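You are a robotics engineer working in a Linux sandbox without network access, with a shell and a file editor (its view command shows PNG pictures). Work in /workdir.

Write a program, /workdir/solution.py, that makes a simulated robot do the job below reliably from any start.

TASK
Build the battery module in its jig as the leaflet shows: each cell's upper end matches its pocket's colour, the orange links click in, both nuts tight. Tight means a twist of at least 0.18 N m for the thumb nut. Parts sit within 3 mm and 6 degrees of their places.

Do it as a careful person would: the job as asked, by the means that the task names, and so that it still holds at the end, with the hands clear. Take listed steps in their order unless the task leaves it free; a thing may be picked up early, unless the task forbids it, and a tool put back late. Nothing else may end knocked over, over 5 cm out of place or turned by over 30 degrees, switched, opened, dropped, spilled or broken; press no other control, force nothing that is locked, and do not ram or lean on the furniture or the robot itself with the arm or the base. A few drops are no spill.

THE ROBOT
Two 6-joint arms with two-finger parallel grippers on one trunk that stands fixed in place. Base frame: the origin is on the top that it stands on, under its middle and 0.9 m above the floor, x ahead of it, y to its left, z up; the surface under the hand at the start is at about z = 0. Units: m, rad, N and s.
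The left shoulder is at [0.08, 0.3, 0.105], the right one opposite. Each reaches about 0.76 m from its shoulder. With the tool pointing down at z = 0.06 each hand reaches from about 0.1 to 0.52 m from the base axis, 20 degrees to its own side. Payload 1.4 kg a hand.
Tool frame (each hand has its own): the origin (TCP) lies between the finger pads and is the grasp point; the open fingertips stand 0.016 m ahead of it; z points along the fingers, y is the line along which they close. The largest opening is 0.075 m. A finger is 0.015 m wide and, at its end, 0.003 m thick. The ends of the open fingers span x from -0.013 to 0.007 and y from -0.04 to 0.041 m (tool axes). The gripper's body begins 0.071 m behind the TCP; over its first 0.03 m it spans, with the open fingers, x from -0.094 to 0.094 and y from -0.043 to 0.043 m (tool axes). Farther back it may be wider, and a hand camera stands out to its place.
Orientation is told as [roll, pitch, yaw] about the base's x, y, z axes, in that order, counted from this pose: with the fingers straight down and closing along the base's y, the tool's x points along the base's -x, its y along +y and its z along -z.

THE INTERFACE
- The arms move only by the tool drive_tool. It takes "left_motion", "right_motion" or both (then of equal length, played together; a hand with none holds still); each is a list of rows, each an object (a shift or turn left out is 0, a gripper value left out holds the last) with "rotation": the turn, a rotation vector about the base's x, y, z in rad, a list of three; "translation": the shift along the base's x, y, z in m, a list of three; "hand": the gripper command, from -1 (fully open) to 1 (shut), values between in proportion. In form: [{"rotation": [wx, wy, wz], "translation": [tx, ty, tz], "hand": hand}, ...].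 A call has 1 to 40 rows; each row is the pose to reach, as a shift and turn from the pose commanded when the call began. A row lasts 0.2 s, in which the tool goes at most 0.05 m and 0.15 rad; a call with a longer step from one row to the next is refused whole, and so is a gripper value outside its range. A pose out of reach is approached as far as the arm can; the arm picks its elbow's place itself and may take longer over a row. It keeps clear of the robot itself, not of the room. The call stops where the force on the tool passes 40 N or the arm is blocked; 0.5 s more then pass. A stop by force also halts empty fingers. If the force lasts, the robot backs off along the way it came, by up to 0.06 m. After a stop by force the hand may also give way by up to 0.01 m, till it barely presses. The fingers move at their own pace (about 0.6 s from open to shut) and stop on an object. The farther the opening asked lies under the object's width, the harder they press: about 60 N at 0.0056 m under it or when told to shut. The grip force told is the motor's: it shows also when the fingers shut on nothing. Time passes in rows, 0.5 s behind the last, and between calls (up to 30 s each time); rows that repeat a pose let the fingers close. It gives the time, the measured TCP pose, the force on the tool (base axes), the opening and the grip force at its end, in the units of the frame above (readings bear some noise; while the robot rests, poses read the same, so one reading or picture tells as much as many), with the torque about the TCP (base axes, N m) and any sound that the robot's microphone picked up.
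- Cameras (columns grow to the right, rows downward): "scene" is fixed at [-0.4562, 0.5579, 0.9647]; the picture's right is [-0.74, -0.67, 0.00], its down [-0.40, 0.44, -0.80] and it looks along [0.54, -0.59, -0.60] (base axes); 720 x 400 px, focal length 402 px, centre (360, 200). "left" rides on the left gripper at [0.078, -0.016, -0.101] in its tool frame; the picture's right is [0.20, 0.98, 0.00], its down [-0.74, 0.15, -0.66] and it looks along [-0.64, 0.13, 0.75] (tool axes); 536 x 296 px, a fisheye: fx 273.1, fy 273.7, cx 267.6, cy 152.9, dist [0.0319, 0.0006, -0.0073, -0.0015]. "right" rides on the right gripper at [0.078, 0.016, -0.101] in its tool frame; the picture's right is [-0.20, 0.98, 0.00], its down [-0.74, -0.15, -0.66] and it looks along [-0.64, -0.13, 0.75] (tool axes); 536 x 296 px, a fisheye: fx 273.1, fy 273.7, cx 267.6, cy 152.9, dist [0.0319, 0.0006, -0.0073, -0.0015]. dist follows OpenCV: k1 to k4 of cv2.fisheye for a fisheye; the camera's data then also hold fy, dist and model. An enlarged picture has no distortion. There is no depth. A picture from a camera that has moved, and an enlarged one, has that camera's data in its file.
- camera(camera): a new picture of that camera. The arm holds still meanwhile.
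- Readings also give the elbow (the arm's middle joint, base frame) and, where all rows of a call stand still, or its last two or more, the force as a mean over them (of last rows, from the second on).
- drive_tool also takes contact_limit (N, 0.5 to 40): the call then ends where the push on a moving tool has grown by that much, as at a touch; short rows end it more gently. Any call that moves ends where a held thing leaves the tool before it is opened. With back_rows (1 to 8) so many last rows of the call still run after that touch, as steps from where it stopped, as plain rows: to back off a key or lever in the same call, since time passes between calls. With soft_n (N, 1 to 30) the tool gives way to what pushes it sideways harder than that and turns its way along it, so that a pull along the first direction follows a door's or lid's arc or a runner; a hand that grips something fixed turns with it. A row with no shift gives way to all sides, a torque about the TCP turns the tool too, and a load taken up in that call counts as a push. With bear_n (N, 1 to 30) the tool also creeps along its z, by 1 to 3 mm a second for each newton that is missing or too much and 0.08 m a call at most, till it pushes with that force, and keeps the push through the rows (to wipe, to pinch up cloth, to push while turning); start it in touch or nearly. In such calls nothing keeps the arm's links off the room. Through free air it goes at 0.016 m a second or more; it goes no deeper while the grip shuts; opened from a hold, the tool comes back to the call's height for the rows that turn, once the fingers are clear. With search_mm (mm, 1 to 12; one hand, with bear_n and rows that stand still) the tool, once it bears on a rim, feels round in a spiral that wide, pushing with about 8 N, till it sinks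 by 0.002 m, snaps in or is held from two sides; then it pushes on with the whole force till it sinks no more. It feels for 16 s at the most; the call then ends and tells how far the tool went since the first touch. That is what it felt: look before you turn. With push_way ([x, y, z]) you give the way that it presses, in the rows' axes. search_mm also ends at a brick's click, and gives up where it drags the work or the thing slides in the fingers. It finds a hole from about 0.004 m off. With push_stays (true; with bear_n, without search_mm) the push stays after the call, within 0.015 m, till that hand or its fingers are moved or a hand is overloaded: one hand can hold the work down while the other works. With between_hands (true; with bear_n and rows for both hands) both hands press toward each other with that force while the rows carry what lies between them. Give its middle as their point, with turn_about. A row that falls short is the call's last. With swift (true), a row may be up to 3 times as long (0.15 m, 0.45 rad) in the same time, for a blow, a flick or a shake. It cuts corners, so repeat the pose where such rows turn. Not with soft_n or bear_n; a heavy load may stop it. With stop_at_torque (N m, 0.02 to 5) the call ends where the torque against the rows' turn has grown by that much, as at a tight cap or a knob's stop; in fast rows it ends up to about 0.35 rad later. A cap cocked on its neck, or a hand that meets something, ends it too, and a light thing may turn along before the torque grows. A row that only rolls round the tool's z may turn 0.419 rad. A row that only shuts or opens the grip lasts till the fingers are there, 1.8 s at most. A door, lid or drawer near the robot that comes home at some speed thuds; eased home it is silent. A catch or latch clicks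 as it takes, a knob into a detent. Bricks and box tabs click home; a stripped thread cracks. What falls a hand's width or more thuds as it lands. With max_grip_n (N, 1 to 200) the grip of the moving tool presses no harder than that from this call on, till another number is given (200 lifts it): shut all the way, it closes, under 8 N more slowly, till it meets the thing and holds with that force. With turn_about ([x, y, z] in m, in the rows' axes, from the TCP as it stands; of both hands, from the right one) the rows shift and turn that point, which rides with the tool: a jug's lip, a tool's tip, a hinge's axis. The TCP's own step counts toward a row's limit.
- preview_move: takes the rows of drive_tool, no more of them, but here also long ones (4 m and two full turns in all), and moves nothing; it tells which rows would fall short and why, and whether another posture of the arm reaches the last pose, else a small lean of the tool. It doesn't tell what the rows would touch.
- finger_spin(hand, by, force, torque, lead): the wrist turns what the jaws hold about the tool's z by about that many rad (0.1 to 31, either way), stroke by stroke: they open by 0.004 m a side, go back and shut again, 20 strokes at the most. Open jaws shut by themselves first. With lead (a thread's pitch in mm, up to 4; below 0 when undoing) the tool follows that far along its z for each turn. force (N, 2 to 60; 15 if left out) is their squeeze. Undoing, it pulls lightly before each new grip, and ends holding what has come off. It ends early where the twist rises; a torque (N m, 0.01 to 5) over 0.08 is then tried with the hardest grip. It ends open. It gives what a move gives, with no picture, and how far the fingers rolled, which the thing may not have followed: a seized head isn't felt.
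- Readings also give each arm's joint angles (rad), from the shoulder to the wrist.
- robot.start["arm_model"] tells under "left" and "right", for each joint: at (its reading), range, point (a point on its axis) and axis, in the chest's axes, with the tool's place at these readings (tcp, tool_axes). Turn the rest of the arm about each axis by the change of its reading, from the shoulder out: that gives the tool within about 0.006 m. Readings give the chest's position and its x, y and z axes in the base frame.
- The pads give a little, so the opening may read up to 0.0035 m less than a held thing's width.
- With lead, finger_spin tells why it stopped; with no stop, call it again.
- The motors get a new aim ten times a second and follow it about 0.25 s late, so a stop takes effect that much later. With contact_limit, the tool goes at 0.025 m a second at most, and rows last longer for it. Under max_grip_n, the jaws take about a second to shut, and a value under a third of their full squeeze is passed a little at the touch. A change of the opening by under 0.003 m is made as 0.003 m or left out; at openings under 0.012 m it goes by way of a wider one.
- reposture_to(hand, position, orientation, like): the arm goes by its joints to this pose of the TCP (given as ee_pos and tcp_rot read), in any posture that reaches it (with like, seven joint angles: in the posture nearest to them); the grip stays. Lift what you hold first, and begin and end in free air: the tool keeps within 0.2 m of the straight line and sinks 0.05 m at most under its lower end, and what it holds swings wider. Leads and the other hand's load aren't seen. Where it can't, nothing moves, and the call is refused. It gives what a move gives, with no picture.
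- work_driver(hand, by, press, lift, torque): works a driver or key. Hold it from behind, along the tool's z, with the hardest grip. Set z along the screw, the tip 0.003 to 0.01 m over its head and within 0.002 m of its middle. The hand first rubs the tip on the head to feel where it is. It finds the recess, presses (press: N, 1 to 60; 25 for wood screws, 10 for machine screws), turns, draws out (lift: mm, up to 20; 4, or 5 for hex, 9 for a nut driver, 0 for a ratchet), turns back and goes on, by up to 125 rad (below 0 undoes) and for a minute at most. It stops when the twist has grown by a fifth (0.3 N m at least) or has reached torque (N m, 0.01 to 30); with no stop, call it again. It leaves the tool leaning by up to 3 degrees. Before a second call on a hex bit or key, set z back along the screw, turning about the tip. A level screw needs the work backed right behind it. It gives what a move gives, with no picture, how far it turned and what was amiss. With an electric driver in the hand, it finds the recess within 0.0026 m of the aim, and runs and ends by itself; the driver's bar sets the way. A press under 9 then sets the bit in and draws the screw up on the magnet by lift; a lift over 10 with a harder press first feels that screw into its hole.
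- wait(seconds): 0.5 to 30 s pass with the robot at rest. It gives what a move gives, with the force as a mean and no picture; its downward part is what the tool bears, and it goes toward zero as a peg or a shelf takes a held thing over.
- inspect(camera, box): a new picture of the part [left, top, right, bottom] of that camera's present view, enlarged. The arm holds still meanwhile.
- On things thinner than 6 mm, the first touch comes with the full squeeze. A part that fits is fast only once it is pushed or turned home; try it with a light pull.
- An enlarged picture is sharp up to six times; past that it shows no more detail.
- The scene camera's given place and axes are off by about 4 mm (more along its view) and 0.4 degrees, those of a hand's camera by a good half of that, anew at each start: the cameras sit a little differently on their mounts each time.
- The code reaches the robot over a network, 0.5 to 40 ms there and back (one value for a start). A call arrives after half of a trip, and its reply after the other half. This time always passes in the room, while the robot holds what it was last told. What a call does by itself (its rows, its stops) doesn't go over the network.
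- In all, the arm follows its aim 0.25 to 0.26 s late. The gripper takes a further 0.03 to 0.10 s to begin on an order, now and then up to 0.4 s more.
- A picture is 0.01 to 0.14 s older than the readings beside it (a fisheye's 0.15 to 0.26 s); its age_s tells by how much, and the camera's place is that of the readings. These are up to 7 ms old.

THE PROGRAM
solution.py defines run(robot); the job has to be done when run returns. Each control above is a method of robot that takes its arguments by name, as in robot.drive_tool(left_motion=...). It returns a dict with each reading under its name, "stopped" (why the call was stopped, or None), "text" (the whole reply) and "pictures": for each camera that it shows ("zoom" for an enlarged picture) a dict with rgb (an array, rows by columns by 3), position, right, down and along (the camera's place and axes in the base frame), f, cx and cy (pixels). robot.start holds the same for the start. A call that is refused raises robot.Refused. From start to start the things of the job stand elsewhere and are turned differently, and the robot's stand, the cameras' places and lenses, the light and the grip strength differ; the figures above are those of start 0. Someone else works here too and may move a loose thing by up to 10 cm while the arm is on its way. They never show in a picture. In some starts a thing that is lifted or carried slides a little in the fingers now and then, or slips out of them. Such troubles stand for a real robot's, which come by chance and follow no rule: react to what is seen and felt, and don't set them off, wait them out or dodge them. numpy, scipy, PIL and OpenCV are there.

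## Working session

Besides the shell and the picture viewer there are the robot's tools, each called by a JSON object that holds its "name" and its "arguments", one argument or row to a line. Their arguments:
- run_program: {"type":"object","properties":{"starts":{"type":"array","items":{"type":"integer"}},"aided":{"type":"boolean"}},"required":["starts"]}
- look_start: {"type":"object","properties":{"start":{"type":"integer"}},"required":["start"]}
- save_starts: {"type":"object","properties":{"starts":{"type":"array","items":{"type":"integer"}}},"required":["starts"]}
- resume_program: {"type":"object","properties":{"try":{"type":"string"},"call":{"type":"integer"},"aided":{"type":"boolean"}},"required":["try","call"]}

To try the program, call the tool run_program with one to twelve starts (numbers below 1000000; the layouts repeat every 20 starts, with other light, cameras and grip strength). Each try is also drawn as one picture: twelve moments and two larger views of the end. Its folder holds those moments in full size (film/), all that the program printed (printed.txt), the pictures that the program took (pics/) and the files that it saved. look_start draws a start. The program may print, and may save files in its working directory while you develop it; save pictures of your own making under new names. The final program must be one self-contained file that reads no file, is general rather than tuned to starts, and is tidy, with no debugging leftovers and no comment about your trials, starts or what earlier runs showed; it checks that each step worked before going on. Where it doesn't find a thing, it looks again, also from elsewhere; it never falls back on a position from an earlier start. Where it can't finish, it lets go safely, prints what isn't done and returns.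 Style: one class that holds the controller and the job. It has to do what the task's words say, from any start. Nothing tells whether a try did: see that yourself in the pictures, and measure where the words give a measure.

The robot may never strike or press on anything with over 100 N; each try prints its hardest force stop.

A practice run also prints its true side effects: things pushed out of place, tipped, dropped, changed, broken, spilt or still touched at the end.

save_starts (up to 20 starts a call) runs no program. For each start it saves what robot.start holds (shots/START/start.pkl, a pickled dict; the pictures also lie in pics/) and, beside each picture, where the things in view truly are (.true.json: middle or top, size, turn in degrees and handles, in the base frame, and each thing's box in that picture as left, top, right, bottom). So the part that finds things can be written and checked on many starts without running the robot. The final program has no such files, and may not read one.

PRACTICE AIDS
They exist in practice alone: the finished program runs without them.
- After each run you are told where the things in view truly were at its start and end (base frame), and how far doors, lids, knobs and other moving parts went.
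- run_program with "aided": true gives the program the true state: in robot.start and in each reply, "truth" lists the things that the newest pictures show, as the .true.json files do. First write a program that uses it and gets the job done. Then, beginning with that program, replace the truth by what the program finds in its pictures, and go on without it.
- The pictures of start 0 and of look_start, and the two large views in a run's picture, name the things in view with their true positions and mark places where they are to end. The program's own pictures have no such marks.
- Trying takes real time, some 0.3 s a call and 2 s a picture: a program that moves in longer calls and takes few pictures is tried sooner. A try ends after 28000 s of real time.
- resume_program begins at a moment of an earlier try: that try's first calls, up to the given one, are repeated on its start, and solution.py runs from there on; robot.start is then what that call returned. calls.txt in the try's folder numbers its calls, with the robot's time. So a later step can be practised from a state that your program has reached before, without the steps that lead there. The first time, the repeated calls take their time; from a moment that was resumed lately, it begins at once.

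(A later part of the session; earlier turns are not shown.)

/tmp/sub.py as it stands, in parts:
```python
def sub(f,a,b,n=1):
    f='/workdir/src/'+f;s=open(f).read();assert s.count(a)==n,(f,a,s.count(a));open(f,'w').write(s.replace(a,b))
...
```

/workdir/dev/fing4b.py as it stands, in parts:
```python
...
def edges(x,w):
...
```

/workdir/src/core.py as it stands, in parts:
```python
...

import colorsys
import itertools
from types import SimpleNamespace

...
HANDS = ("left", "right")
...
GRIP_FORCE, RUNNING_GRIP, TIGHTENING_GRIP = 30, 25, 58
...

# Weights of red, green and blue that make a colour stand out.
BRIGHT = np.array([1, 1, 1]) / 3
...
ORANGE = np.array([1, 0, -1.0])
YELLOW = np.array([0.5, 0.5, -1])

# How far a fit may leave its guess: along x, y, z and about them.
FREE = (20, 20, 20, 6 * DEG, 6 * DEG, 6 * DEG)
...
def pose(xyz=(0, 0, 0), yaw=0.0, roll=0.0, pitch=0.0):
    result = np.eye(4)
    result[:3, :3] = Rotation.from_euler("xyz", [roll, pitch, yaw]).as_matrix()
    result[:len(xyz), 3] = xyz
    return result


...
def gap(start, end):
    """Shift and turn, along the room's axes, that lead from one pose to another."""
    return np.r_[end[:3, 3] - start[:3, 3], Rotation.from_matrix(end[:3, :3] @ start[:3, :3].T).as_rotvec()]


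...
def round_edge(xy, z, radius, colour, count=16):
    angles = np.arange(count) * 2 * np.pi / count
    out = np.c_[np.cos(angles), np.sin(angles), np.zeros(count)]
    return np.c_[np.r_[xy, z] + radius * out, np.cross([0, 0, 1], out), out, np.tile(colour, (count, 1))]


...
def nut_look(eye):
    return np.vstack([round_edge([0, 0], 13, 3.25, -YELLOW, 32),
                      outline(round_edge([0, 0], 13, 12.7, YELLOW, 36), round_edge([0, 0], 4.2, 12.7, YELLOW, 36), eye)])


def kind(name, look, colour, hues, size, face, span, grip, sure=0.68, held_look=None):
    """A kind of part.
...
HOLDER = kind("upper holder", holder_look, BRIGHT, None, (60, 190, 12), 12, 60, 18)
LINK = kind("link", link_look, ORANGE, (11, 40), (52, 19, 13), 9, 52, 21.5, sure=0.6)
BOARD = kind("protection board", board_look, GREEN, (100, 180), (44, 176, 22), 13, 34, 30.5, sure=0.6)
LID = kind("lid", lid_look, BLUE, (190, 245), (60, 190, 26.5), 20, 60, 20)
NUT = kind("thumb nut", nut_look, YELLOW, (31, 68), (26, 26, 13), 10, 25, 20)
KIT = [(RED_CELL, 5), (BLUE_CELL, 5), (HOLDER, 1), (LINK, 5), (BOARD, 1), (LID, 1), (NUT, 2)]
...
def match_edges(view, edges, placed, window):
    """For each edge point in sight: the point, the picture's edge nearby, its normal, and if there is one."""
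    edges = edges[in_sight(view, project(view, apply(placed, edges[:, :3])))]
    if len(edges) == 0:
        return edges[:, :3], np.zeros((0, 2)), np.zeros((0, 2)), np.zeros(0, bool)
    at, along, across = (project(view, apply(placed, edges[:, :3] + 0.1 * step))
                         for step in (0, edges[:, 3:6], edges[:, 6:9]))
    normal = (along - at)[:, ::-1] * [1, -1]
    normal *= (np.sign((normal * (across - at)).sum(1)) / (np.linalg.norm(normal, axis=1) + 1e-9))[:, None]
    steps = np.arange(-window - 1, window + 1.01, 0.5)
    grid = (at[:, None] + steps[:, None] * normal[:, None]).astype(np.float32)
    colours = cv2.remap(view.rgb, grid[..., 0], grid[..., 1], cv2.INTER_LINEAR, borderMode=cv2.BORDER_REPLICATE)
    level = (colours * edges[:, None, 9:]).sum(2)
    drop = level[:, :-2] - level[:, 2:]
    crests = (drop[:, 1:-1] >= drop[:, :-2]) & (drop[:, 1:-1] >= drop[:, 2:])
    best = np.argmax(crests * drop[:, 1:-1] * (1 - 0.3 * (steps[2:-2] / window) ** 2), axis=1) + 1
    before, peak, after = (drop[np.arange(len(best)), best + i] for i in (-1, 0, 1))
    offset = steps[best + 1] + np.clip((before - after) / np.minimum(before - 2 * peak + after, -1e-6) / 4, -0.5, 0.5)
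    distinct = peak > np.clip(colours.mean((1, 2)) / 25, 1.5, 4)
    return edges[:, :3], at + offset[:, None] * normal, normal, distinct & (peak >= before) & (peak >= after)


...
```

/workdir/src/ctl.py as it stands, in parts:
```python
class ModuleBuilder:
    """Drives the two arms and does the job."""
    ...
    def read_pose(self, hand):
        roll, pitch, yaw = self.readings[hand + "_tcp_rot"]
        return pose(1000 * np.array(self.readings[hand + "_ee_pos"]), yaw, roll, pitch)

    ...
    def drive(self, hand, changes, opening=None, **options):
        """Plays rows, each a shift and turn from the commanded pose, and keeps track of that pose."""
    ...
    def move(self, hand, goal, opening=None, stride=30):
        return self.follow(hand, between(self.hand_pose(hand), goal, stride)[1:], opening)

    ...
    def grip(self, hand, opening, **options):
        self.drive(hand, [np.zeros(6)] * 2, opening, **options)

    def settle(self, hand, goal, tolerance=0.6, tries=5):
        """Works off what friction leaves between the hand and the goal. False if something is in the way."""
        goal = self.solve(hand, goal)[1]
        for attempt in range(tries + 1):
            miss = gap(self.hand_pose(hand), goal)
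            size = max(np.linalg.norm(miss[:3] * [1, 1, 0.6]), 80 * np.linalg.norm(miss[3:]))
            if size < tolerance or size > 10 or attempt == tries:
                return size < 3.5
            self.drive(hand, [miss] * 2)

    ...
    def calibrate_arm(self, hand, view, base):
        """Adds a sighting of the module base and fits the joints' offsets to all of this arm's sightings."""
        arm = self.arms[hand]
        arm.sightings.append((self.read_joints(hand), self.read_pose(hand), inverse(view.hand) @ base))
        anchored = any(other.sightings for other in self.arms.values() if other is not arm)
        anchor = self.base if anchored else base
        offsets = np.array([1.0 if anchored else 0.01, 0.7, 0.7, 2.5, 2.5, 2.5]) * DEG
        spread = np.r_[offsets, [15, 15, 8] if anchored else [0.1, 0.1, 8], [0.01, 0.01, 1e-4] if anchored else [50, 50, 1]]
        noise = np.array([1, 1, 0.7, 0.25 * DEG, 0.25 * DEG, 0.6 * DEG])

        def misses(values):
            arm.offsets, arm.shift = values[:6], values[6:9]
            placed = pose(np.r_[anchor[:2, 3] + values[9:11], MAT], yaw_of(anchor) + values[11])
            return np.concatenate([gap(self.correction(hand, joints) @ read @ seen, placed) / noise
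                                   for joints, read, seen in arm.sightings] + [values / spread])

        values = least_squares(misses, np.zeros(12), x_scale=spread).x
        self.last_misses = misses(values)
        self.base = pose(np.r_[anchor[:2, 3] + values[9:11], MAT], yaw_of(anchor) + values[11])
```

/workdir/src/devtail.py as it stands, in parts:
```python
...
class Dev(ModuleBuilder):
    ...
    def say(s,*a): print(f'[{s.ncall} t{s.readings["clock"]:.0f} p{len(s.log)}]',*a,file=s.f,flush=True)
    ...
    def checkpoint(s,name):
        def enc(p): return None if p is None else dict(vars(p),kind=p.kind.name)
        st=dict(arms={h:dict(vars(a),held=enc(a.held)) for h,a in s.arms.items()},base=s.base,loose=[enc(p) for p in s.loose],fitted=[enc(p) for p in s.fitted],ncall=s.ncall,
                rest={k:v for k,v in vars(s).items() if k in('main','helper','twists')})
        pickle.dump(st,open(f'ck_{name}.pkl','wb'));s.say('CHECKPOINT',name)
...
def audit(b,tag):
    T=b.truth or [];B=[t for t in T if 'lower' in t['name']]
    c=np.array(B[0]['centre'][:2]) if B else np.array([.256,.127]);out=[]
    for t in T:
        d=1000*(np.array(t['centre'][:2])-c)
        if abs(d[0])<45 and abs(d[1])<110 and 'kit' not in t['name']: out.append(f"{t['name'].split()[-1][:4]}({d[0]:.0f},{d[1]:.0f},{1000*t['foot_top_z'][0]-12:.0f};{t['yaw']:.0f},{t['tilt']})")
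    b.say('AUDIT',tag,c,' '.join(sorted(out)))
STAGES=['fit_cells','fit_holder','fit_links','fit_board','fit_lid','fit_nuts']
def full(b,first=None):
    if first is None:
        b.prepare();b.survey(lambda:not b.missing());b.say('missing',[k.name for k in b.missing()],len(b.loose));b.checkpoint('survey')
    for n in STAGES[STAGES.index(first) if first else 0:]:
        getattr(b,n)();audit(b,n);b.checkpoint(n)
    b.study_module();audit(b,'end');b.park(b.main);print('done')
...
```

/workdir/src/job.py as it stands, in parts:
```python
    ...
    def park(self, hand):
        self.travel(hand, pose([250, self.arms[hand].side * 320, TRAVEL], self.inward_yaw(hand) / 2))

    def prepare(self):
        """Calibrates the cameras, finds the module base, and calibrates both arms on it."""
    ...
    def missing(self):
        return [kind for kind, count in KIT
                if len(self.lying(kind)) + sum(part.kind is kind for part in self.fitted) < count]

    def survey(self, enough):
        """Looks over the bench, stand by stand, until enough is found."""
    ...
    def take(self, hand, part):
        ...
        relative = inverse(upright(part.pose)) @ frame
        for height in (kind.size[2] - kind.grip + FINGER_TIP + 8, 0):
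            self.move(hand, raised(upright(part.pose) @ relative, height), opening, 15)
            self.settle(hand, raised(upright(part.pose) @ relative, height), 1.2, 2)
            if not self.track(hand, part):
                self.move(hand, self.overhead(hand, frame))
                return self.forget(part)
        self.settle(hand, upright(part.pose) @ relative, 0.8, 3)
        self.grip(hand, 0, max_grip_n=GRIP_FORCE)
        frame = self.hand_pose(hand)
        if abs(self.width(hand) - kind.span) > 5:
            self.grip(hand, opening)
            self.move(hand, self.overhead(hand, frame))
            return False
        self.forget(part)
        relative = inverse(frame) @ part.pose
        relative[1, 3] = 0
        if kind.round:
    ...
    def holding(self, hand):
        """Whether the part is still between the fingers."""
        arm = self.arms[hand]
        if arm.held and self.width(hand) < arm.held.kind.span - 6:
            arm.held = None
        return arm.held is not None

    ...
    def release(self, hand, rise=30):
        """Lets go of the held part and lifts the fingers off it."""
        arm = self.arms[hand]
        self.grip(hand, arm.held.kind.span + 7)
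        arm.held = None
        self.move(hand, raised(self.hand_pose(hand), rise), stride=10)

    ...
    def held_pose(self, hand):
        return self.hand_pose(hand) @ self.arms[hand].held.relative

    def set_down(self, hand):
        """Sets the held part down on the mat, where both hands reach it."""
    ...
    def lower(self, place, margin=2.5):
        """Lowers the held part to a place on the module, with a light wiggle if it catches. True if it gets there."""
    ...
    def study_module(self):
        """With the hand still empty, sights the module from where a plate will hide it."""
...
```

```bash
cd /workdir/src; sed -n 270,520p job.py; cat devtail.py x2.py x3.py; cat /tmp/sub.py
```

```text
        for _ in range(10):
            if not self.lying(kind) and not self.survey(lambda: self.lying(kind)):
                break
            part = min(self.lying(kind), key=lambda part: distance(part.pose, self.base))
            if (self.arms[self.main].side * part.pose[1, 3] < -100
                    or self.plan_grip(self.main, kind, part.pose, kind.span, part) is None):
                self.relay(part)
            elif self.take(self.main, part):
                return
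        raise RuntimeError(f"no {kind.name} could be taken")

    # ---- Building ----

    def refine_base(self, view):
        """Sharpens the module's pose from what shows of the base, or of the topmost plate on it."""
        look, level, above = base_look, 0, self.fitted
        for i, part in enumerate(self.fitted):
            if part.kind in PLATES:
                look, level, above = part.kind.look, part.seat[2, 3], self.fitted[i + 1:]
        bodies = [apply(self.base, rod_points(xy, max(POST_TOP, self.stack_height() if level else 0), STUD_TOP, 3)) for xy in STUDS]
        for part in above:
            points = rim_of(part.kind, part.seat)
            bodies.append(apply(self.base, np.maximum(points, [-np.inf, -np.inf, POCKET_RIM])))
        held = self.arms[self.main].held
        bodies += [rim_of(held.kind, view.hand @ held.relative)] if held else []
        found = fit(without(view, *bodies), look, raised(self.base, level), (3, 3, 1.5, 0.3 * DEG, 0.3 * DEG, 1 * DEG), (8, 5, 3, 2))
        if found.count > 25 and found.share > 0.5:
            self.base = raised(found.pose, -level)
        return found.count > 25 and found.share > 0.5

    def stack_height(self):
        return max(part.seat[2, 3] + part.kind.face for part in self.fitted if part.kind in PLATES)

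    def let_go(self, seat, rest):
        """Lets go of the held part. True if it then shows at rest; else it counts as loose again."""
        part = SimpleNamespace(kind=self.arms[self.main].held.kind, seat=seat, pose=self.base @ rest)
        self.release(self.main)
        if self.track(self.main, part) and np.linalg.norm(gap(part.pose, self.base @ rest)[:3]) < 4:
            self.fitted.append(part)
            return True
        self.unseat(part)
        return False

    def unseat(self, part):
        self.fitted = [other for other in self.fitted if other is not part]
        self.loose.append(part)

    def align(self, seat, height, tolerance):
        """Brings the held part over its seat, by sight. False if it was lost, or set down to be taken anew."""
        hand = self.main
        held = self.arms[hand].held
        for _ in range(4):
            self.move(hand, self.carrying(hand, raised(self.base @ seat, height)), stride=15)
            self.settle(hand, self.carrying(hand, raised(self.base @ seat, height)), tolerance, 3)
            if not self.holding(hand):
                return False
            view = self.look(hand)
            among_cells = seat[2, 3] + height < POCKET_FLOOR + CELL
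            if not among_cells and not self.gauge(hand, view):
                continue
            if held.kind not in PLATES:
                self.refine_base(view)
            goal = self.carrying(hand, raised(self.base @ seat, height))
            if not self.reaches(hand, self.carrying(hand, self.base @ seat), 2.5 * DEG):
                break
            if np.linalg.norm(gap(view.hand, goal)[:3]) < 4 and self.settle(hand, goal, tolerance):
                return True
        self.set_down(hand)
        return False

    def lower(self, place, margin=2.5):
        """Lowers the held part to a place on the module, with a light wiggle if it catches. True if it gets there."""
        hand = self.main
        self.move(hand, self.carrying(hand, raised(self.base @ place, -3)), stride=3)
        if self.holding(hand) and self.held_height() > place[2, 3] + margin:
            caught = self.held_height()
            goal = self.carrying(hand, self.base @ at_height(place, caught - 5))
            self.follow(hand, [shifted(goal, [2.2 * np.cos(turn), 2.2 * np.sin(turn), 0, 0, 0, DEG * np.sin(1.5 * turn)])
                               for turn in np.linspace(0, 4 * np.pi, 24)] + [goal])
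            if self.held_height() < caught - 2:
                self.move(hand, self.carrying(hand, raised(self.base @ place, -3)), stride=3)
        return self.holding(hand) and self.held_height() < place[2, 3] + margin

    def insert_cell(self, seat):
        """Puts the held cell into a pocket. False if it was lost on the way."""
        hand = self.main
        held = self.arms[hand].held
        held.turn = yaw_of(self.plan_grip(hand, held.kind, self.base @ seat, held.kind.span + 7)) - yaw_of(self.base)
        self.travel(hand, self.carrying(hand, raised(self.base @ seat, CELL + 12)))
        for offset in SEARCH[:8]:
            aimed = seat @ pose(offset[:2])
            if not self.align(aimed, CELL + 12, 1.5) or not self.align(aimed, 19, 0.9):
                return False
            if self.lower(aimed):
                return self.let_go(seat, seat)
            if not self.holding(hand):
                return False
        raise RuntimeError("a cell does not go into its pocket")

    def insert_link(self, seat):
        """Sets the held link on its two cells and presses it in. False if it was lost or did not click."""
        hand = self.main
        self.travel(hand, self.carrying(hand, raised(self.base @ seat, 30)))
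        for offset in SEARCH[:8]:
            aimed = seat @ pose(offset[:2], offset[2])
            if not self.align(aimed, 6, 0.7):
                return False
            if self.lower(aimed, 1.8):
                return self.let_go(seat, seat) and self.press_link(self.fitted[-1])
            if not self.holding(hand):
                return False
        raise RuntimeError("a link does not go onto its cells")

    def press_link(self, link):
        """Presses a link's middle with the shut fingertips, harder and harder, till it is heard to snap in."""
        hand, snaps = self.main, self.snaps
        touch = upright(raised(link.pose, LINK.size[2] + FINGER_TIP))
        self.move(hand, raised(touch, 25), 0)
        self.move(hand, raised(touch, 5), stride=10)
        self.settle(hand, raised(touch, 5), 1.2, 3)
        self.move(hand, touch, stride=3)
        for force in (12, 20, 25, 30):
            if self.snaps == snaps:
                self.drive(hand, [np.zeros(6)] * 6, bear_n=force)
        for _ in range(3):
            if self.snaps == snaps and not self.readings["stopped"]:
                self.drive(hand, [np.r_[0, 0, -depth, 0, 0, 0] for depth in (1, 2, 3, 4, 4)])
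        self.withdraw(hand, raised(touch, 35))
        if self.snaps == snaps:
            self.unseat(link)
        return self.snaps > snaps

    def study_module(self):
        """With the hand still empty, sights the module from where a plate will hide it."""
        hand = self.main
        stand = upright(self.base) @ pose([0, 0, STUD_TOP + 24], self.inward_yaw(hand))
        self.travel(hand, stand, WIDEST)
        self.move(hand, stand)
        self.settle(hand, stand, 1.5, 2)
        if not self.refine_base(self.look(hand)):
            raise RuntimeError("the module does not show as it should")

    def held_height(self):
        """How high the held part's underside is on the module, at its higher stud hole."""
        holes = np.c_[STUDS, [0, 0]] * (self.arms[self.main].held.kind in PLATES)
        return apply(inverse(upright(self.base)) @ self.held_pose(self.main), holes)[:, 2].max()

    def thread(self, seat):
        """Lowers the held plate or nut over the studs as far as it slides. False if it was lost on the way."""
        hand = self.main
        held, tips = self.arms[hand].held, at_height(seat, STUD_TOP)
        rest = at_height(seat, THREAD_TOP) if held.kind is NUT else seat
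        held.turn = self.inward_yaw(hand) / 2 * held.kind.round
        self.travel(hand, self.carrying(hand, raised(self.base @ tips, 12)))
        if not self.align(tips, 12, 2):
            return False
        for offset in SEARCH:
            aimed = tips @ pose(offset[:2], offset[2])
            if not self.align(aimed, 3, 0.6):
                return False
            self.move(hand, self.carrying(hand, raised(self.base @ aimed, -7)), stride=2)
            if self.sunk_below(STUD_TOP - 3):
                if held.kind in PLATES:
                    self.move(hand, self.carrying(hand, raised(self.base @ rest, 12)), stride=6)
                if self.lower(rest) and self.sunk_below(rest[2, 3] + 3):
                    return self.let_go(seat, rest)
            if not self.holding(hand):
                return False
        raise RuntimeError(f"the {held.kind.name} does not go over the studs")

    def sunk_below(self, height):
        """Whether a picture shows the held part below this height on the module."""
        return self.holding(self.main) and self.gauge(self.main, self.look(self.main)) and self.held_height() < height

    def tighten(self, nut, seated=False):
        """Runs a nut down with a light grip, then turns it on in small steps till the wrist feels it tight.

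        False if the nut is no longer on its stud.
        """
        hand, opening, firm = self.main, NUT.span + 14, 0
        yaws = [yaw for yaw in np.arange(170, -171, -10) * DEG
                if self.reaches(hand, pose(nut.pose[:3, 3] + [0, 0, NUT.grip], yaw))][1:-1]
        self.travel(hand, pose(nut.pose[:3, 3] + [0, 0, NUT.grip + 15], yaws[0]), opening)
        for _ in range(30):
            self.move(hand, pose(nut.pose[:3, 3] + [0, 0, NUT.grip], yaws[0]), opening, 10)
            if not self.track(hand, nut):
                self.unseat(nut)
                return False
            place = nut.pose[:3, 3] + [0, 0, NUT.grip - 1]
            low = nut.pose[2, 3] < (self.base @ nut.seat)[2, 3] + 3
            self.settle(hand, pose(place + [0, 0, 1], yaws[0]), 1, 2)
            self.grip(hand, 0, max_grip_n=TIGHTENING_GRIP if seated else RUNNING_GRIP)
            for yaw in np.linspace(yaws[0], yaws[-1], 45 if seated else 7 if low else 4)[1:]:
                slipped = (not self.move(hand, pose(place, yaw)) or distance(self.hand_pose(hand), nut.pose) > 3
                           or self.width(hand) < NUT.span - 2.5)
                self.twists.append(self.readings[hand + "_wrist_torque"][2])
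                twist = self.twists[-1] - np.median(self.twists[:18])
                firm += seated and not slipped and twist > TIGHT
                if low and not seated and (slipped or twist > 0.09):
                    seated = True
                    break
                if slipped or firm == 2:
                    break
            self.grip(hand, opening)
            if firm == 2:
                self.move(hand, raised(self.hand_pose(hand), 20), stride=10)
                return True
        raise RuntimeError("a thumb nut does not get tight")

    def build_in(self, kind, seat, insert):
        """Fetches a part and inserts it, again and again till it is in."""
        for _ in range(6):
            if kind in PLATES:
                self.study_module()
            self.fetch(kind)
            if insert(seat):
                return
        raise RuntimeError(f"the {kind.name} does not stay in the fingers or in its place")

    def fit_cells(self):
        for index in (0, 2, 4, 6, 8, 1, 3, 5, 7, 9):
            self.build_in((RED_CELL, BLUE_CELL)[index % 2], pose([*POCKETS[index], POCKET_FLOOR]), self.insert_cell)

    def fit_holder(self):
        self.build_in(HOLDER, pose([0, 0, POST_TOP]), self.thread)

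    def fit_links(self):
        for y in POCKETS[:5, 1]:
            self.build_in(LINK, pose([0, y, LINK_SEAT]), self.insert_link)

    def fit_board(self):
        self.build_in(BOARD, pose([0, 0, HOLDER_TOP]), self.thread)

    def fit_lid(self):
        self.build_in(LID, pose([0, 0, HOLDER_TOP]), self.thread)

    def fit_nuts(self):
        for stud in STUDS:
            self.build_in(NUT, pose([*stud, LID_TOP]), lambda seat: self.thread(seat) and self.tighten(self.fitted[-1]))
        if not self.tighten(self.fitted[-2], seated=True):
            raise RuntimeError("the first thumb nut does not show on its stud")


import pickle, time, traceback, os
np.set_printoptions(precision=2, suppress=True, linewidth=170)
class Dev(ModuleBuilder):
    def __init__(s, robot):
        s.log=[]; s.moves=[]; s.tag=''; s.f=open('dev.txt','w'); s.ncall=0
        class Wrap:
            start=robot.start; Refused=robot.Refused
            def __getattr__(w,name):
                fn=getattr(robot,name)
                def call(**k):
                    r=fn(**k); s.ncall+=1
                    if r.get('truth') is not None and name=='inspect': s.truth=r['truth']
                    return r
                return call
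        s.truth=None
        super().__init__(Wrap())
    def say(s,*a): print(f'[{s.ncall} t{s.readings["clock"]:.0f} p{len(s.log)}]',*a,file=s.f,flush=True)
    def new_view(s,hand,picture):
        v=super().new_view(hand,picture)
        n=len(s.log); s.log.append(n); os.makedirs('v',exist_ok=True)
        pickle.dump(dict(h=hand,jpg=cv2.imencode('.png',picture['rgb'])[1],focal=v.focal,centre=v.centre,camera=v.camera,hand=v.hand,hidden=np.packbits(v.hidden),tag=s.tag,truth=s.truth,base=s.base,call=s.ncall,
            read={k:x for k,x in s.readings.items() if k not in('pictures','arm_model','truth')}),open(f'v/{n}.pkl','wb'))
        return v
    def drive(s,hand,changes,opening=None,**o):
        ok=super().drive(hand,changes,opening,**o); r=s.readings
        s.moves.append((hand,s.tag,s.arms[hand].aim.copy(),s.read_pose(hand),s.read_joints(hand),r[hand+'_wrist_force'],r['stopped'],o))
        T=s.hand_pose(hand); e=gap(s.read_pose(hand),s.arms[hand].aim)
        extra=[l for l in r['text'].split('\n') if any(w in l for w in('reach','heard','click','thud','crack','short','left the','ank'))]
        s.say('   ',hand[0],len(changes),T[:3,3].round(1),(Rotation.from_matrix(T[:3,:3]).as_euler('xyz')/DEG).round(1),'slack',e[:3].round(1),(e[3:]/DEG).round(1),'F',r[hand+'_wrist_force'],('tz',r[hand+'_wrist_torque'][2]) if s.tag=='tighten' else '','w',round(s.width(hand),1),r[hand+'_grasp_force'],o or '',r['stopped'] or '',extra or '')
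        return ok
    def checkpoint(s,name):
        def enc(p): return None if p is None else dict(vars(p),kind=p.kind.name)
        st=dict(arms={h:dict(vars(a),held=enc(a.held)) for h,a in s.arms.items()},base=s.base,loose=[enc(p) for p in s.loose],fitted=[enc(p) for p in s.fitted],ncall=s.ncall,
                rest={k:v for k,v in vars(s).items() if k in('main','helper','twists')})
        pickle.dump(st,open(f'ck_{name}.pkl','wb'));s.say('CHECKPOINT',name)
    def restore(s,path):
        st=pickle.load(open(path,'rb'));K={k.name:k for k,_ in KIT}
        def dec(p): return None if p is None else SimpleNamespace(**dict(p,kind=K[p['kind']]))
        s.arms={h:SimpleNamespace(**{'rests':1,**a,'held':dec(a['held'])}) for h,a in st['arms'].items()};s.base=st['base'];s.loose=[dec(p) for p in st['loose']];s.fitted=[dec(p) for p in st['fitted']];s.ncall=st['ncall'];vars(s).update(st['rest'])
        for a in s.arms.values():
            if a.limits[2,0]<.5: a.limits=a.limits+[.02,-.02];a.limits[2,0]=STRAIGHTEST_ELBOW
    def new_arm(s,hand):
        return None if RESUME else super().new_arm(hand)
    def calibrate_arm(s,h,v,T):
        super().calibrate_arm(h,v,T);a=s.arms[h];r=s.last_misses[:-12].reshape(-1,6)*[1,1,.7,.25,.25,.6]
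        s.say('cal',h,a.offsets/DEG,a.shift,s.base[:2,3],'rms',np.sqrt((r**2).mean(0)))
    def notice(s,v,kinds):
        seen=super().notice(v,kinds);s.say('noticed',' '.join(f'{p.kind.name.split()[0][:3]}({p.pose[0,3]:.0f},{p.pose[1,3]:.0f},{p.pose[2,3]-MAT:.0f})' for p in seen));return seen
def _wrap(name):
    def w(s,*a,**k):
        old=s.tag;s.tag=name;s.say('>>',name,*[getattr(getattr(x,'kind',x),'name',x if isinstance(x,str) else '') for x in a if not callable(x) and not isinstance(x,np.ndarray)])
        r=getattr(ModuleBuilder,name)(s,*a,**k);s.say('<<',name,r if isinstance(r,(bool,np.bool_)) else '');s.tag=old;return r
    setattr(Dev,name,w)
for _n in 'prepare survey take insert_cell relay thread insert_link tighten set_down press_link study_module let_go'.split():
    if hasattr(ModuleBuilder,_n):_wrap(_n)
_fit=fit;DEV=[None]
def fit(view,look,guess,freedom,*a):
    r=_fit(view,look,guess,freedom,*a);import sys
    who=sys._getframe(1).f_code.co_name
    if who=='<genexpr>':who=sys._getframe(2).f_code.co_name
    if DEV[0] and who not in('find_parts','calibrate_mount'):
        d=gap(guess,r.pose);DEV[0].say('  fit',who,r.count,round(r.share,2),'d',d[:3].round(1),(d[3:]/DEG).round(1));DEV[0].fits.append((len(DEV[0].log)-1,who,apply(r.pose,look(apply(inverse(r.pose),view.camera[:3,3]))[:,:3]).astype(np.float32)))
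    return r
RESUME=None
def devrun(robot,steps):
    b=Dev(robot);b.fits=[];DEV[0]=b;t=time.process_time()
    if RESUME:b.restore('/workdir/runs/'+RESUME)
    try:steps(b)
    except Exception:print(traceback.format_exc().strip().split('\n')[-1][:150]);b.say(traceback.format_exc())
    pickle.dump((b.fits,b.moves),open('fits.pkl','wb'));print('cpu',round(time.process_time()-t),'pics',len(b.log))
U=np.array([1,1,1,DEG,DEG,DEG])
def tr(b,tag,*ws):
    for t in (b.truth or []):
        if any(w in t['name'] for w in ws) and 0.03<t['centre'][1]<.22 and t['centre'][0]<.31: b.say('TRUTH',tag,t['name'],t['centre'],t['yaw'],t['tilt'],t['foot_top_z'])
def spin(b,h,**k):
    r=b.readings=b.robot.finger_spin(hand=h,**k);b.reset_aim(h);T=b.hand_pose(h)
    b.say('SPIN',k,T[:3,3].round(1),(Rotation.from_matrix(T[:3,:3]).as_euler('xyz')/DEG).round(1),'w',b.width(h),r['stopped'],[l for l in r['text'].split('\n') if not l.startswith(('left_','right_','chest','clock','left j','right j'))],[k for k in r if not k.startswith(('left','right'))])
def nuts(b):
    for t in (b.truth or []):
        if 'nut' in t['name']: b.say('TRUTH',t)
def nuts(b):
    for t in (b.truth or []):
        if 'nut' in t['name'] and t['centre'][2]>.05: b.say('TRUTH',t['centre'],t['yaw'],t['tilt'],t['foot_top_z'])
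def tq(b,h): 
    r=b.readings;b.say('   torque',r[h+'_wrist_torque'],r.get(h+'_mean force'),'lag',(gap(b.read_pose(h),b.arms[h].aim)[3:]/DEG).round(1),'j6',r[h+'_joint angles'][6])
def audit(b,tag):
    T=b.truth or [];B=[t for t in T if 'lower' in t['name']]
    c=np.array(B[0]['centre'][:2]) if B else np.array([.256,.127]);out=[]
    for t in T:
        d=1000*(np.array(t['centre'][:2])-c)
        if abs(d[0])<45 and abs(d[1])<110 and 'kit' not in t['name']: out.append(f"{t['name'].split()[-1][:4]}({d[0]:.0f},{d[1]:.0f},{1000*t['foot_top_z'][0]-12:.0f};{t['yaw']:.0f},{t['tilt']})")
    b.say('AUDIT',tag,c,' '.join(sorted(out)))
STAGES=['fit_cells','fit_holder','fit_links','fit_board','fit_lid','fit_nuts']
def full(b,first=None):
    if first is None:
        b.prepare();b.survey(lambda:not b.missing());b.say('missing',[k.name for k in b.missing()],len(b.loose));b.checkpoint('survey')
    for n in STAGES[STAGES.index(first) if first else 0:]:
        getattr(b,n)();audit(b,n);b.checkpoint(n)
    b.study_module();audit(b,'end');b.park(b.main);print('done')
def _lower(s,place,*a):
    r=ModuleBuilder.lower(s,place,*a);s.say('LOWER',r,s.arms[s.main].held and (s.arms[s.main].held.kind.name,round(s.held_height()-place[2,3],1)));return r
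Dev.lower=_lower
def run(robot):
    devrun(robot,full)
RESUME='025_start31/ck_survey.pkl'
def drop(b,h,part,goal,share):
    assert b.take(h,part)
    held=b.arms[h].held;held.turn=b.inward_yaw(h)*held.kind.round
    fr=b.route(h,b.carrying(h,goal))
    if share==0: b.grip(h,held.kind.span+5)
    else:
        b.move(h,fr[0]);k=max(1,int(share*len(fr)));b.follow(h,fr[1:k+1]) if k>1 else None
        step=gap(fr[min(k,len(fr)-2)],fr[min(k+1,len(fr)-1)]);b.drive(h,[step*.5,step,step*1.3],held.kind.span+6)
    b.arms[h].held=None;T=b.hand_pose(h);b.say('DROP',held.kind.name,T[:3,3],b.readings['text'][-200:].replace('\n',' '))
    b.move(h,at_height(T,max(T[2,3],175)),WIDEST);b.look(h)
def run(robot):
    def steps(b):
        for i,share in enumerate((0,.1,.35,.6,.9)):
            part=min(b.lying(RED_CELL),key=lambda p:distance(p.pose,b.base))
            drop(b,'left',part,b.base@pose([*POCKETS[2*i],POCKET_FLOOR+CELL+12]),share)
        for xy,q in (((270,330),0),((300,330),1),((260,130),0),((280,150),1),((240,40),1),((200,250),0)):
            b.travel('left',pose([*xy,TRAVEL],q*b.inward_yaw('left')));b.look('left')
        b.park('left')
        for k,share in ((LINK,0),(LINK,.5),(NUT,0),(NUT,.6),(LID,.5)):
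            part=min(b.lying(k),key=lambda p:distance(p.pose,b.base))
            drop(b,'right',part,raised(b.free_spot(k),45),share)
        b.park('right')
    devrun(robot,steps)
def sub(f,a,b,n=1):
    f='/workdir/src/'+f;s=open(f).read();assert s.count(a)==n,(f,a,s.count(a));open(f,'w').write(s.replace(a,b))
def swap(f,name,new):
    import re
    f='/workdir/src/'+f;s=open(f).read();m=re.search(r'^( *)def '+name+r'\(',s,re.M);i=m.start();ind=m[1]
    e=re.compile(r'\n\n+(?= {0,%d}\S)'%len(ind)).search(s,i);j=e.start()+1 if e else len(s)
    open(f,'w').write(s[:i]+new.lstrip('\n')+s[j:])
```

```bash
cd /workdir/src; cp -r /workdir/src /workdir/dev/src_026; python3 - <<'E'
exec(open('/tmp/sub.py').read())
sub('core.py','''YELLOW = np.array([0.5, 0.5, -1])
''','''YELLOW = np.array([0.5, 0.5, -1])
ANY = np.zeros(3)
''')
sub('core.py','''# Weights of red, green and blue that make a colour stand out.''','''# Weights of red, green and blue that make a colour stand out. Under ANY, every change of colour counts.''')
sub('core.py','''    level = (colours * edges[:, None, 9:]).sum(2)
    drop = level[:, :-2] - level[:, 2:]
''','''    change, weights = colours[:, :-2] - colours[:, 2:], edges[:, None, 9:]
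    drop = np.where(weights.any(2), (change * weights).sum(2), np.linalg.norm(change, axis=2))
''')
sub('core.py','''round_edge([0, 0], 13, 3.25, -YELLOW, 32)''','''round_edge([0, 0], 13, 3.25, ANY, 32)''')
sub('core.py','''9, 52, 21.5, sure=0.6)''','''9, 52, 20.5, sure=0.6)''')
sub('core.py','''10, 25, 20)''','''10, 25, 18.5)''')
sub('core.py','''import colorsys
''','''import colorsys
import contextlib
''')
sub('job.py','''        self.grip(hand, 0, max_grip_n=GRIP_FORCE)
''','''        self.pinch(hand)
''')
sub('job.py','''self.lower(aimed, 1.8)''','''self.lower(aimed, 2.2)''')
sub('ctl.py','''    def settle(self''','''    def pinch(self, hand):
        """Shuts the fingers, with the command brought down to the hand so that it does not creep up meanwhile."""
        surplus = max(gap(self.read_pose(hand), self.arms[hand].aim)[2] - 1, 0)
        self.drive(hand, [np.r_[0, 0, -surplus, 0, 0, 0]] * 2, 0, max_grip_n=GRIP_FORCE)

    def settle(self''')
E
grep -n "NUT.grip" job.py; cat ../dev/offj.py; cat ../dev/shares.py; cat ../dev/det.py
```

```text
451:                if self.reaches(hand, pose(nut.pose[:3, 3] + [0, 0, NUT.grip], yaw))][1:-1]
452:        self.travel(hand, pose(nut.pose[:3, 3] + [0, 0, NUT.grip + 15], yaws[0]), opening)
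454:            self.move(hand, pose(nut.pose[:3, 3] + [0, 0, NUT.grip], yaws[0]), opening, 10)
458:            place = nut.pose[:3, 3] + [0, 0, NUT.grip - 1]
exec(open('/workdir/dev/off.py').read().replace("exec(open('/workdir/src/ctl.py').read())","exec(open('/workdir/src/ctl.py').read()+open('/workdir/src/job.py').read())"))
def restore(path,n):
    st=pickle.load(open('/workdir/runs/'+path,'rb'));K={k.name:k for k,_ in KIT}
    s=ModuleBuilder.__new__(ModuleBuilder)
    def dec(p): return None if p is None else SimpleNamespace(**dict(p,kind=K[p['kind']]))
    s.arms={h:SimpleNamespace(**{'rests':1,**a,'held':dec(a['held'])}) for h,a in st['arms'].items()};s.base=st['base'];s.loose=[dec(p) for p in st['loose']];s.fitted=[dec(p) for p in st['fitted']];vars(s).update(st['rest'])
    s.readings=V(path.split('/')[0],n).read
    return s
def P(T): return np.r_[T[:3,3],Rotation.from_matrix(T[:3,:3]).as_euler('xyz')/DEG].round(1)
exec(open('/workdir/dev/offj.py').read())
import glob,re
def kabsch(A,B):
    a,b=A.mean(0),B.mean(0);R=Rotation.align_vectors(B-b,A-a)[0].as_matrix();T=np.eye(4);T[:3,:3]=R;T[:3,3]=b-R@a;return T
def recover(Pt,who,v):
    for k in KINDS:
        look=k.held_look if who=='gauge' else k.look
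        E=look(np.array([0,90,150.]))[:,:3]
        m={'link':20,'red cell':16,'blue cell':16,'thumb nut':32}.get(k.name)
        if k.name.endswith('cell'):
            if not(len(Pt)>=48 and abs(np.linalg.norm(Pt[0]-Pt[8])-np.linalg.norm(E[0]-E[8]))<.5):continue
        elif len(Pt)!=len(E): continue
        sl=slice(92,None) if k is LID else slice(0,m)
        T=kabsch(E[sl],Pt[sl])
        if np.abs(apply(T,E[sl])-Pt[sl]).max()<.6: return k,look,T
rng=np.random.default_rng(0);R={};low=[]
for d in sorted(glob.glob('/workdir/runs/'+sys.argv[1]+'*')):
    fits,_=pickle.load(open(d+'/fits.pkl','rb'));run=d.split('/')[-1];seen=set()
    for n,who,Pt in fits:
        if who not in('track','gauge') or (n,who) in seen: continue
        seen.add((n,who));v=V(run,n);r=recover(Pt.astype(float),who,v)
        if not r: print('?',n,who,len(Pt));continue
        k,look,T=r;fr=LYING if who=='track' else (2,2,1.5,3*DEG,3*DEG,.01 if k.round else 2*DEG)
        f=fit(v,look,T,fr);R.setdefault((who,k.name),[]).append(f.share)
        if f.share<.62: low.append((run,n,who,k.name,round(f.share,2),f.count))
        if who=='track':
            a=rng.uniform(0,7);g=fit(v,look,shifted(T,np.r_[np.cos(a),np.sin(a),0]*rng.uniform(8,20)),fr)
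            if distance(g.pose,f.pose)>3: R.setdefault(('false',k.name),[]).append(g.share)
for k in sorted(R): print(k,len(R[k]),np.percentile(R[k],[0,3,10,50,90,97,100]))
print(low)
exec(open('/workdir/dev/offj.py').read())
import glob,re
R={};bad=[];ims=[]
for d in sorted(glob.glob('/workdir/runs/'+sys.argv[1]+'*')):
    run=d.split('/')[-1];D=[]
    ns=[int(m[1])-1 for l in open(d+'/dev.txt') if (m:=re.match(r'\[\d+ t\d+ p(\d+)\] noticed',l))]
    for n in ns:
        v=V(run,n)
        for k in KINDS:
            for T in find_parts(v,k):
                x,y,_=apply(inverse(v.base),T[:3,3])
                if abs(x)<42 and abs(y)<108 or distance(T,v.camera)>220 or abs(T[0,3]-v.base[0,3])>210: continue
                f=fit(v,k.look,T,LYING,(3,2));D.append((n,k,T,f))
    for n,k,T,f in D:
        ok=any(k is k2 and distance(T,T2)<11 and f2.share>.85 for _,k2,T2,f2 in D)
        R.setdefault((k.name,ok),[]).append(f.share)
        if not ok:
            bad.append((run,n,k.name,T[:3,3].round(),round(f.share,2),f.count));ims.append(overlay(run,n,k,T,half=(120,120),sc=1.3 if k in PLATES else 2.5))
for k in sorted(R): print(k,len(R[k]),np.percentile(R[k],[0,3,10,50,100]))
for b in bad[:30]: print(b)
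if ims: grid(ims[:30],6)
```

```bash
cd /workdir/src; python3 - <<'E'
exec(open('/tmp/sub.py').read())
sub('core.py','''10, 25, 18.5)''','''10, 25, 19)''')
sub('job.py','''pose(nut.pose[:3, 3] + [0, 0, NUT.grip], yaw))][1:-1]''','''pose(nut.pose[:3, 3] + [0, 0, NUT.grip], yaw))][1:-1]''')
sub('job.py','''            self.move(hand, pose(nut.pose[:3, 3] + [0, 0, NUT.grip], yaws[0]), opening, 10)''','''            self.move(hand, pose(nut.pose[:3, 3] + [0, 0, NUT.grip + 1], yaws[0]), opening, 10)''')
sub('job.py','''place = nut.pose[:3, 3] + [0, 0, NUT.grip - 1]''','''place = nut.pose[:3, 3] + [0, 0, NUT.grip]''')
E
cd /workdir; time python3 dev/shares.py 025 | cut -c1-600; time python3 dev/det.py 025
```

```text
('false', 'blue cell') 45 [0.   0.   0.   0.12 0.21 0.28 0.39]
('false', 'lid') 16 [0.05 0.07 0.11 0.18 0.51 0.56 0.59]
('false', 'link') 75 [0.06 0.11 0.15 0.24 0.56 0.59 0.65]
('false', 'protection board') 9 [0.06 0.07 0.07 0.25 0.51 0.51 0.51]
('false', 'red cell') 45 [0.   0.   0.   0.14 0.25 0.28 0.28]
('false', 'thumb nut') 99 [0.   0.11 0.16 0.25 0.37 0.41 0.53]
('false', 'upper holder') 9 [0.02 0.03 0.06 0.1  0.16 0.23 0.25]
('gauge', 'blue cell') 16 [0.87 0.88 0.9  0.93 0.97 0.97 0.97]
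('gauge', 'lid') 18 [0.79 0.8  0.82 0.92 0.97 0.98 0.98]
('gauge', 'link') 45 [0.64 0.67 0.84 0.98 1.   1.   1.  ]
('gauge', 'protection board') 12 [0.65 0.66 0.69 0.89 0.95 0.95 0.95]
('gauge', 'red cell') 16 [0.83 0.84 0.85 0.91 0.97 0.99 1.  ]
('gauge', 'thumb nut') 36 [0.83 0.83 0.89 0.99 1.   1.   1.  ]
('gauge', 'upper holder') 13 [0.9  0.91 0.91 0.95 0.98 0.98 0.99]
('track', 'blue cell') 45 [0.98 0.98 0.98 1.   1.   1.   1.  ]
('track', 'lid') 16 [0.76 0.77 0.79 0.93 0.99 1.   1.  ]
('track', 'link') 75 [0.76 0.78 0.86 0.94 0.97 0.97 0.99]
('track', 'protection board') 9 [0.74 0.74 0.74 0.88 0.94 0.95 0.95]
('track', 'red cell') 45 [0.85 0.92 0.97 1.   1.   1.   1.  ]
('track', 'thumb nut') 99 [0.84 0.87 0.92 0.99 1.   1.   1.  ]
('track', 'upper holder') 9 [0.96 0.97 0.97 1.   1.   1.   1.  ]
[]
('blue cell', True) 132 [0.83 0.94 0.96 1.   1.  ]
('lid', True) 21 [0.83 0.91 0.99 1.   1.  ]
('link', False) 12 [0.64 0.66 0.7  0.79 0.84]
('link', True) 95 [0.66 0.67 0.7  0.85 1.  ]
('protection board', True) 33 [0.66 0.77 0.79 0.9  1.  ]
('red cell', True) 73 [0.93 0.94 0.96 1.   1.  ]
('thumb nut', True) 118 [0.74 0.81 0.83 0.97 1.  ]
('upper holder', True) 11 [0.95 0.96 0.99 1.   1.  ]
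('025_start28', 17, 'link', array([ 288., -244.,   11.]), 0.84, 67)
('025_start28', 99, 'link', array([ 291., -245.,   12.]), 0.75, 60)
('025_start28', 109, 'link', array([ 291., -245.,   12.]), 0.8, 64)
('025_start28', 119, 'link', array([ 291., -245.,   11.]), 0.82, 66)
('025_start33', 17, 'link', array([ 282., -175.,   11.]), 0.64, 51)
('025_start33', 19, 'link', array([ 285., -134.,   11.]), 0.82, 66)
('025_start33', 19, 'link', array([ 284., -172.,   11.]), 0.82, 66)
('025_start33', 92, 'link', array([ 284., -173.,   13.]), 0.84, 67)
('025_start33', 92, 'link', array([ 284., -136.,   12.]), 0.78, 62)
('025_start33', 95, 'link', array([ 283., -172.,   12.]), 0.7, 56)
('025_start33', 97, 'link', array([ 284., -180.,   13.]), 0.79, 63)
('025_start33', 102, 'link', array([ 284., -174.,   12.]), 0.76, 61)
real	0m10.658s
user	0m9.922s
sys	0m0.548s

real	0m34.347s
user	0m34.431s
sys	0m1.045s
```

```bash
cd /workdir/src; python3 - <<'E'
exec(open('/tmp/sub.py').read())
sub('ctl.py','''        self.last_misses = misses(values)
''','''        arm.offsets, arm.shift = values[:6], values[6:9]
''')
sub('devtail.py',''';r=s.last_misses[:-12].reshape(-1,6)*[1,1,.7,.25,.25,.6]''','')
sub('devtail.py',''','rms',np.sqrt((r**2).mean(0)))''',')')
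s=open('job.py').read().rstrip('\n')+'''

    def find_kit(self):
        if not self.survey(lambda: not self.missing()):
            print("Not found so far:", ", ".join(kind.name for kind in self.missing()))

    def clear_hand(self, hand):
        """Sets down what a hand still holds, on the mat or else right where it is, and parks the hand."""
        with contextlib.suppress(RuntimeError, self.robot.Refused):
            if self.holding(hand):
                self.set_down(hand)
        with contextlib.suppress(RuntimeError, self.robot.Refused):
            if self.holding(hand):
                depths = np.linspace(0, self.held_pose(hand)[2, 3] + 5, 40)
                self.drive(hand, [np.r_[0, 0, -depth, 0, 0, 0] for depth in depths], contact_limit=10)
                self.release(hand)
            self.park(hand)

    def build(self):
        steps = [("finding the base", self.prepare), ("finding the parts", self.find_kit), ("cells", self.fit_cells),
                 ("holder", self.fit_holder), ("links", self.fit_links), ("board", self.fit_board),
                 ("lid", self.fit_lid), ("nuts", self.fit_nuts)]
        try:
            while steps:
                steps[0][1]()
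                steps.pop(0)
            print("The module is built and both nuts are tight.")
        except (RuntimeError, self.robot.Refused) as error:
            print(f"Stopped, since {error}. Not done: {', '.join(name for name, _ in steps)}.")
        for hand in HANDS:
            self.clear_hand(hand)
'''
open('job.py','w').write(s)
open('tail.py','w').write('''

def run(robot):
    ModuleBuilder(robot).build()
''')
sub('devtail.py','''def full(b,first=None):
    if first is None:
        b.prepare();b.survey(lambda:not b.missing());b.say('missing',[k.name for k in b.missing()],len(b.loose));b.checkpoint('survey')
    for n in STAGES[STAGES.index(first) if first else 0:]:
        getattr(b,n)();audit(b,n);b.checkpoint(n)
    b.study_module();audit(b,'end');b.park(b.main);print('done')
''','''def full(b,first=None):
    names=['prepare','find_kit']+STAGES
    def staged(n,fn):
        def go():
            if first and names.index(n)<names.index(first): return
            try: fn()
            except Exception: b.say(traceback.format_exc());raise
            audit(b,n)
            if n!='prepare': b.checkpoint('survey' if n=='find_kit' else n)
        return go
    for n in names: setattr(b,n,staged(n,getattr(b,n)))
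    b.build()
''')
E
cat x2.py; ./mk.sh job.py devtail.py x2.py; cat ../dev/sum.sh
```

```text
def run(robot):
    devrun(robot,full)
#!/bin/bash
for d in /workdir/runs/$1*; do echo "== $(basename $d): $(tail -1 $d/dev.txt | cut -c1-100) $(grep -c '<< take False' $d/dev.txt) failed takes"; grep -E "${2:-Error|thud|crack|left the|stopped|force on|False}" $d/dev.txt | sed -E 's/slack \[[^]]*\] \[[^]]*\] //; s/ +/ /g; s/\[ /[/g; s/ \]/]/g' | cut -c1-${3:-200} | head -${4:-12}; done
```

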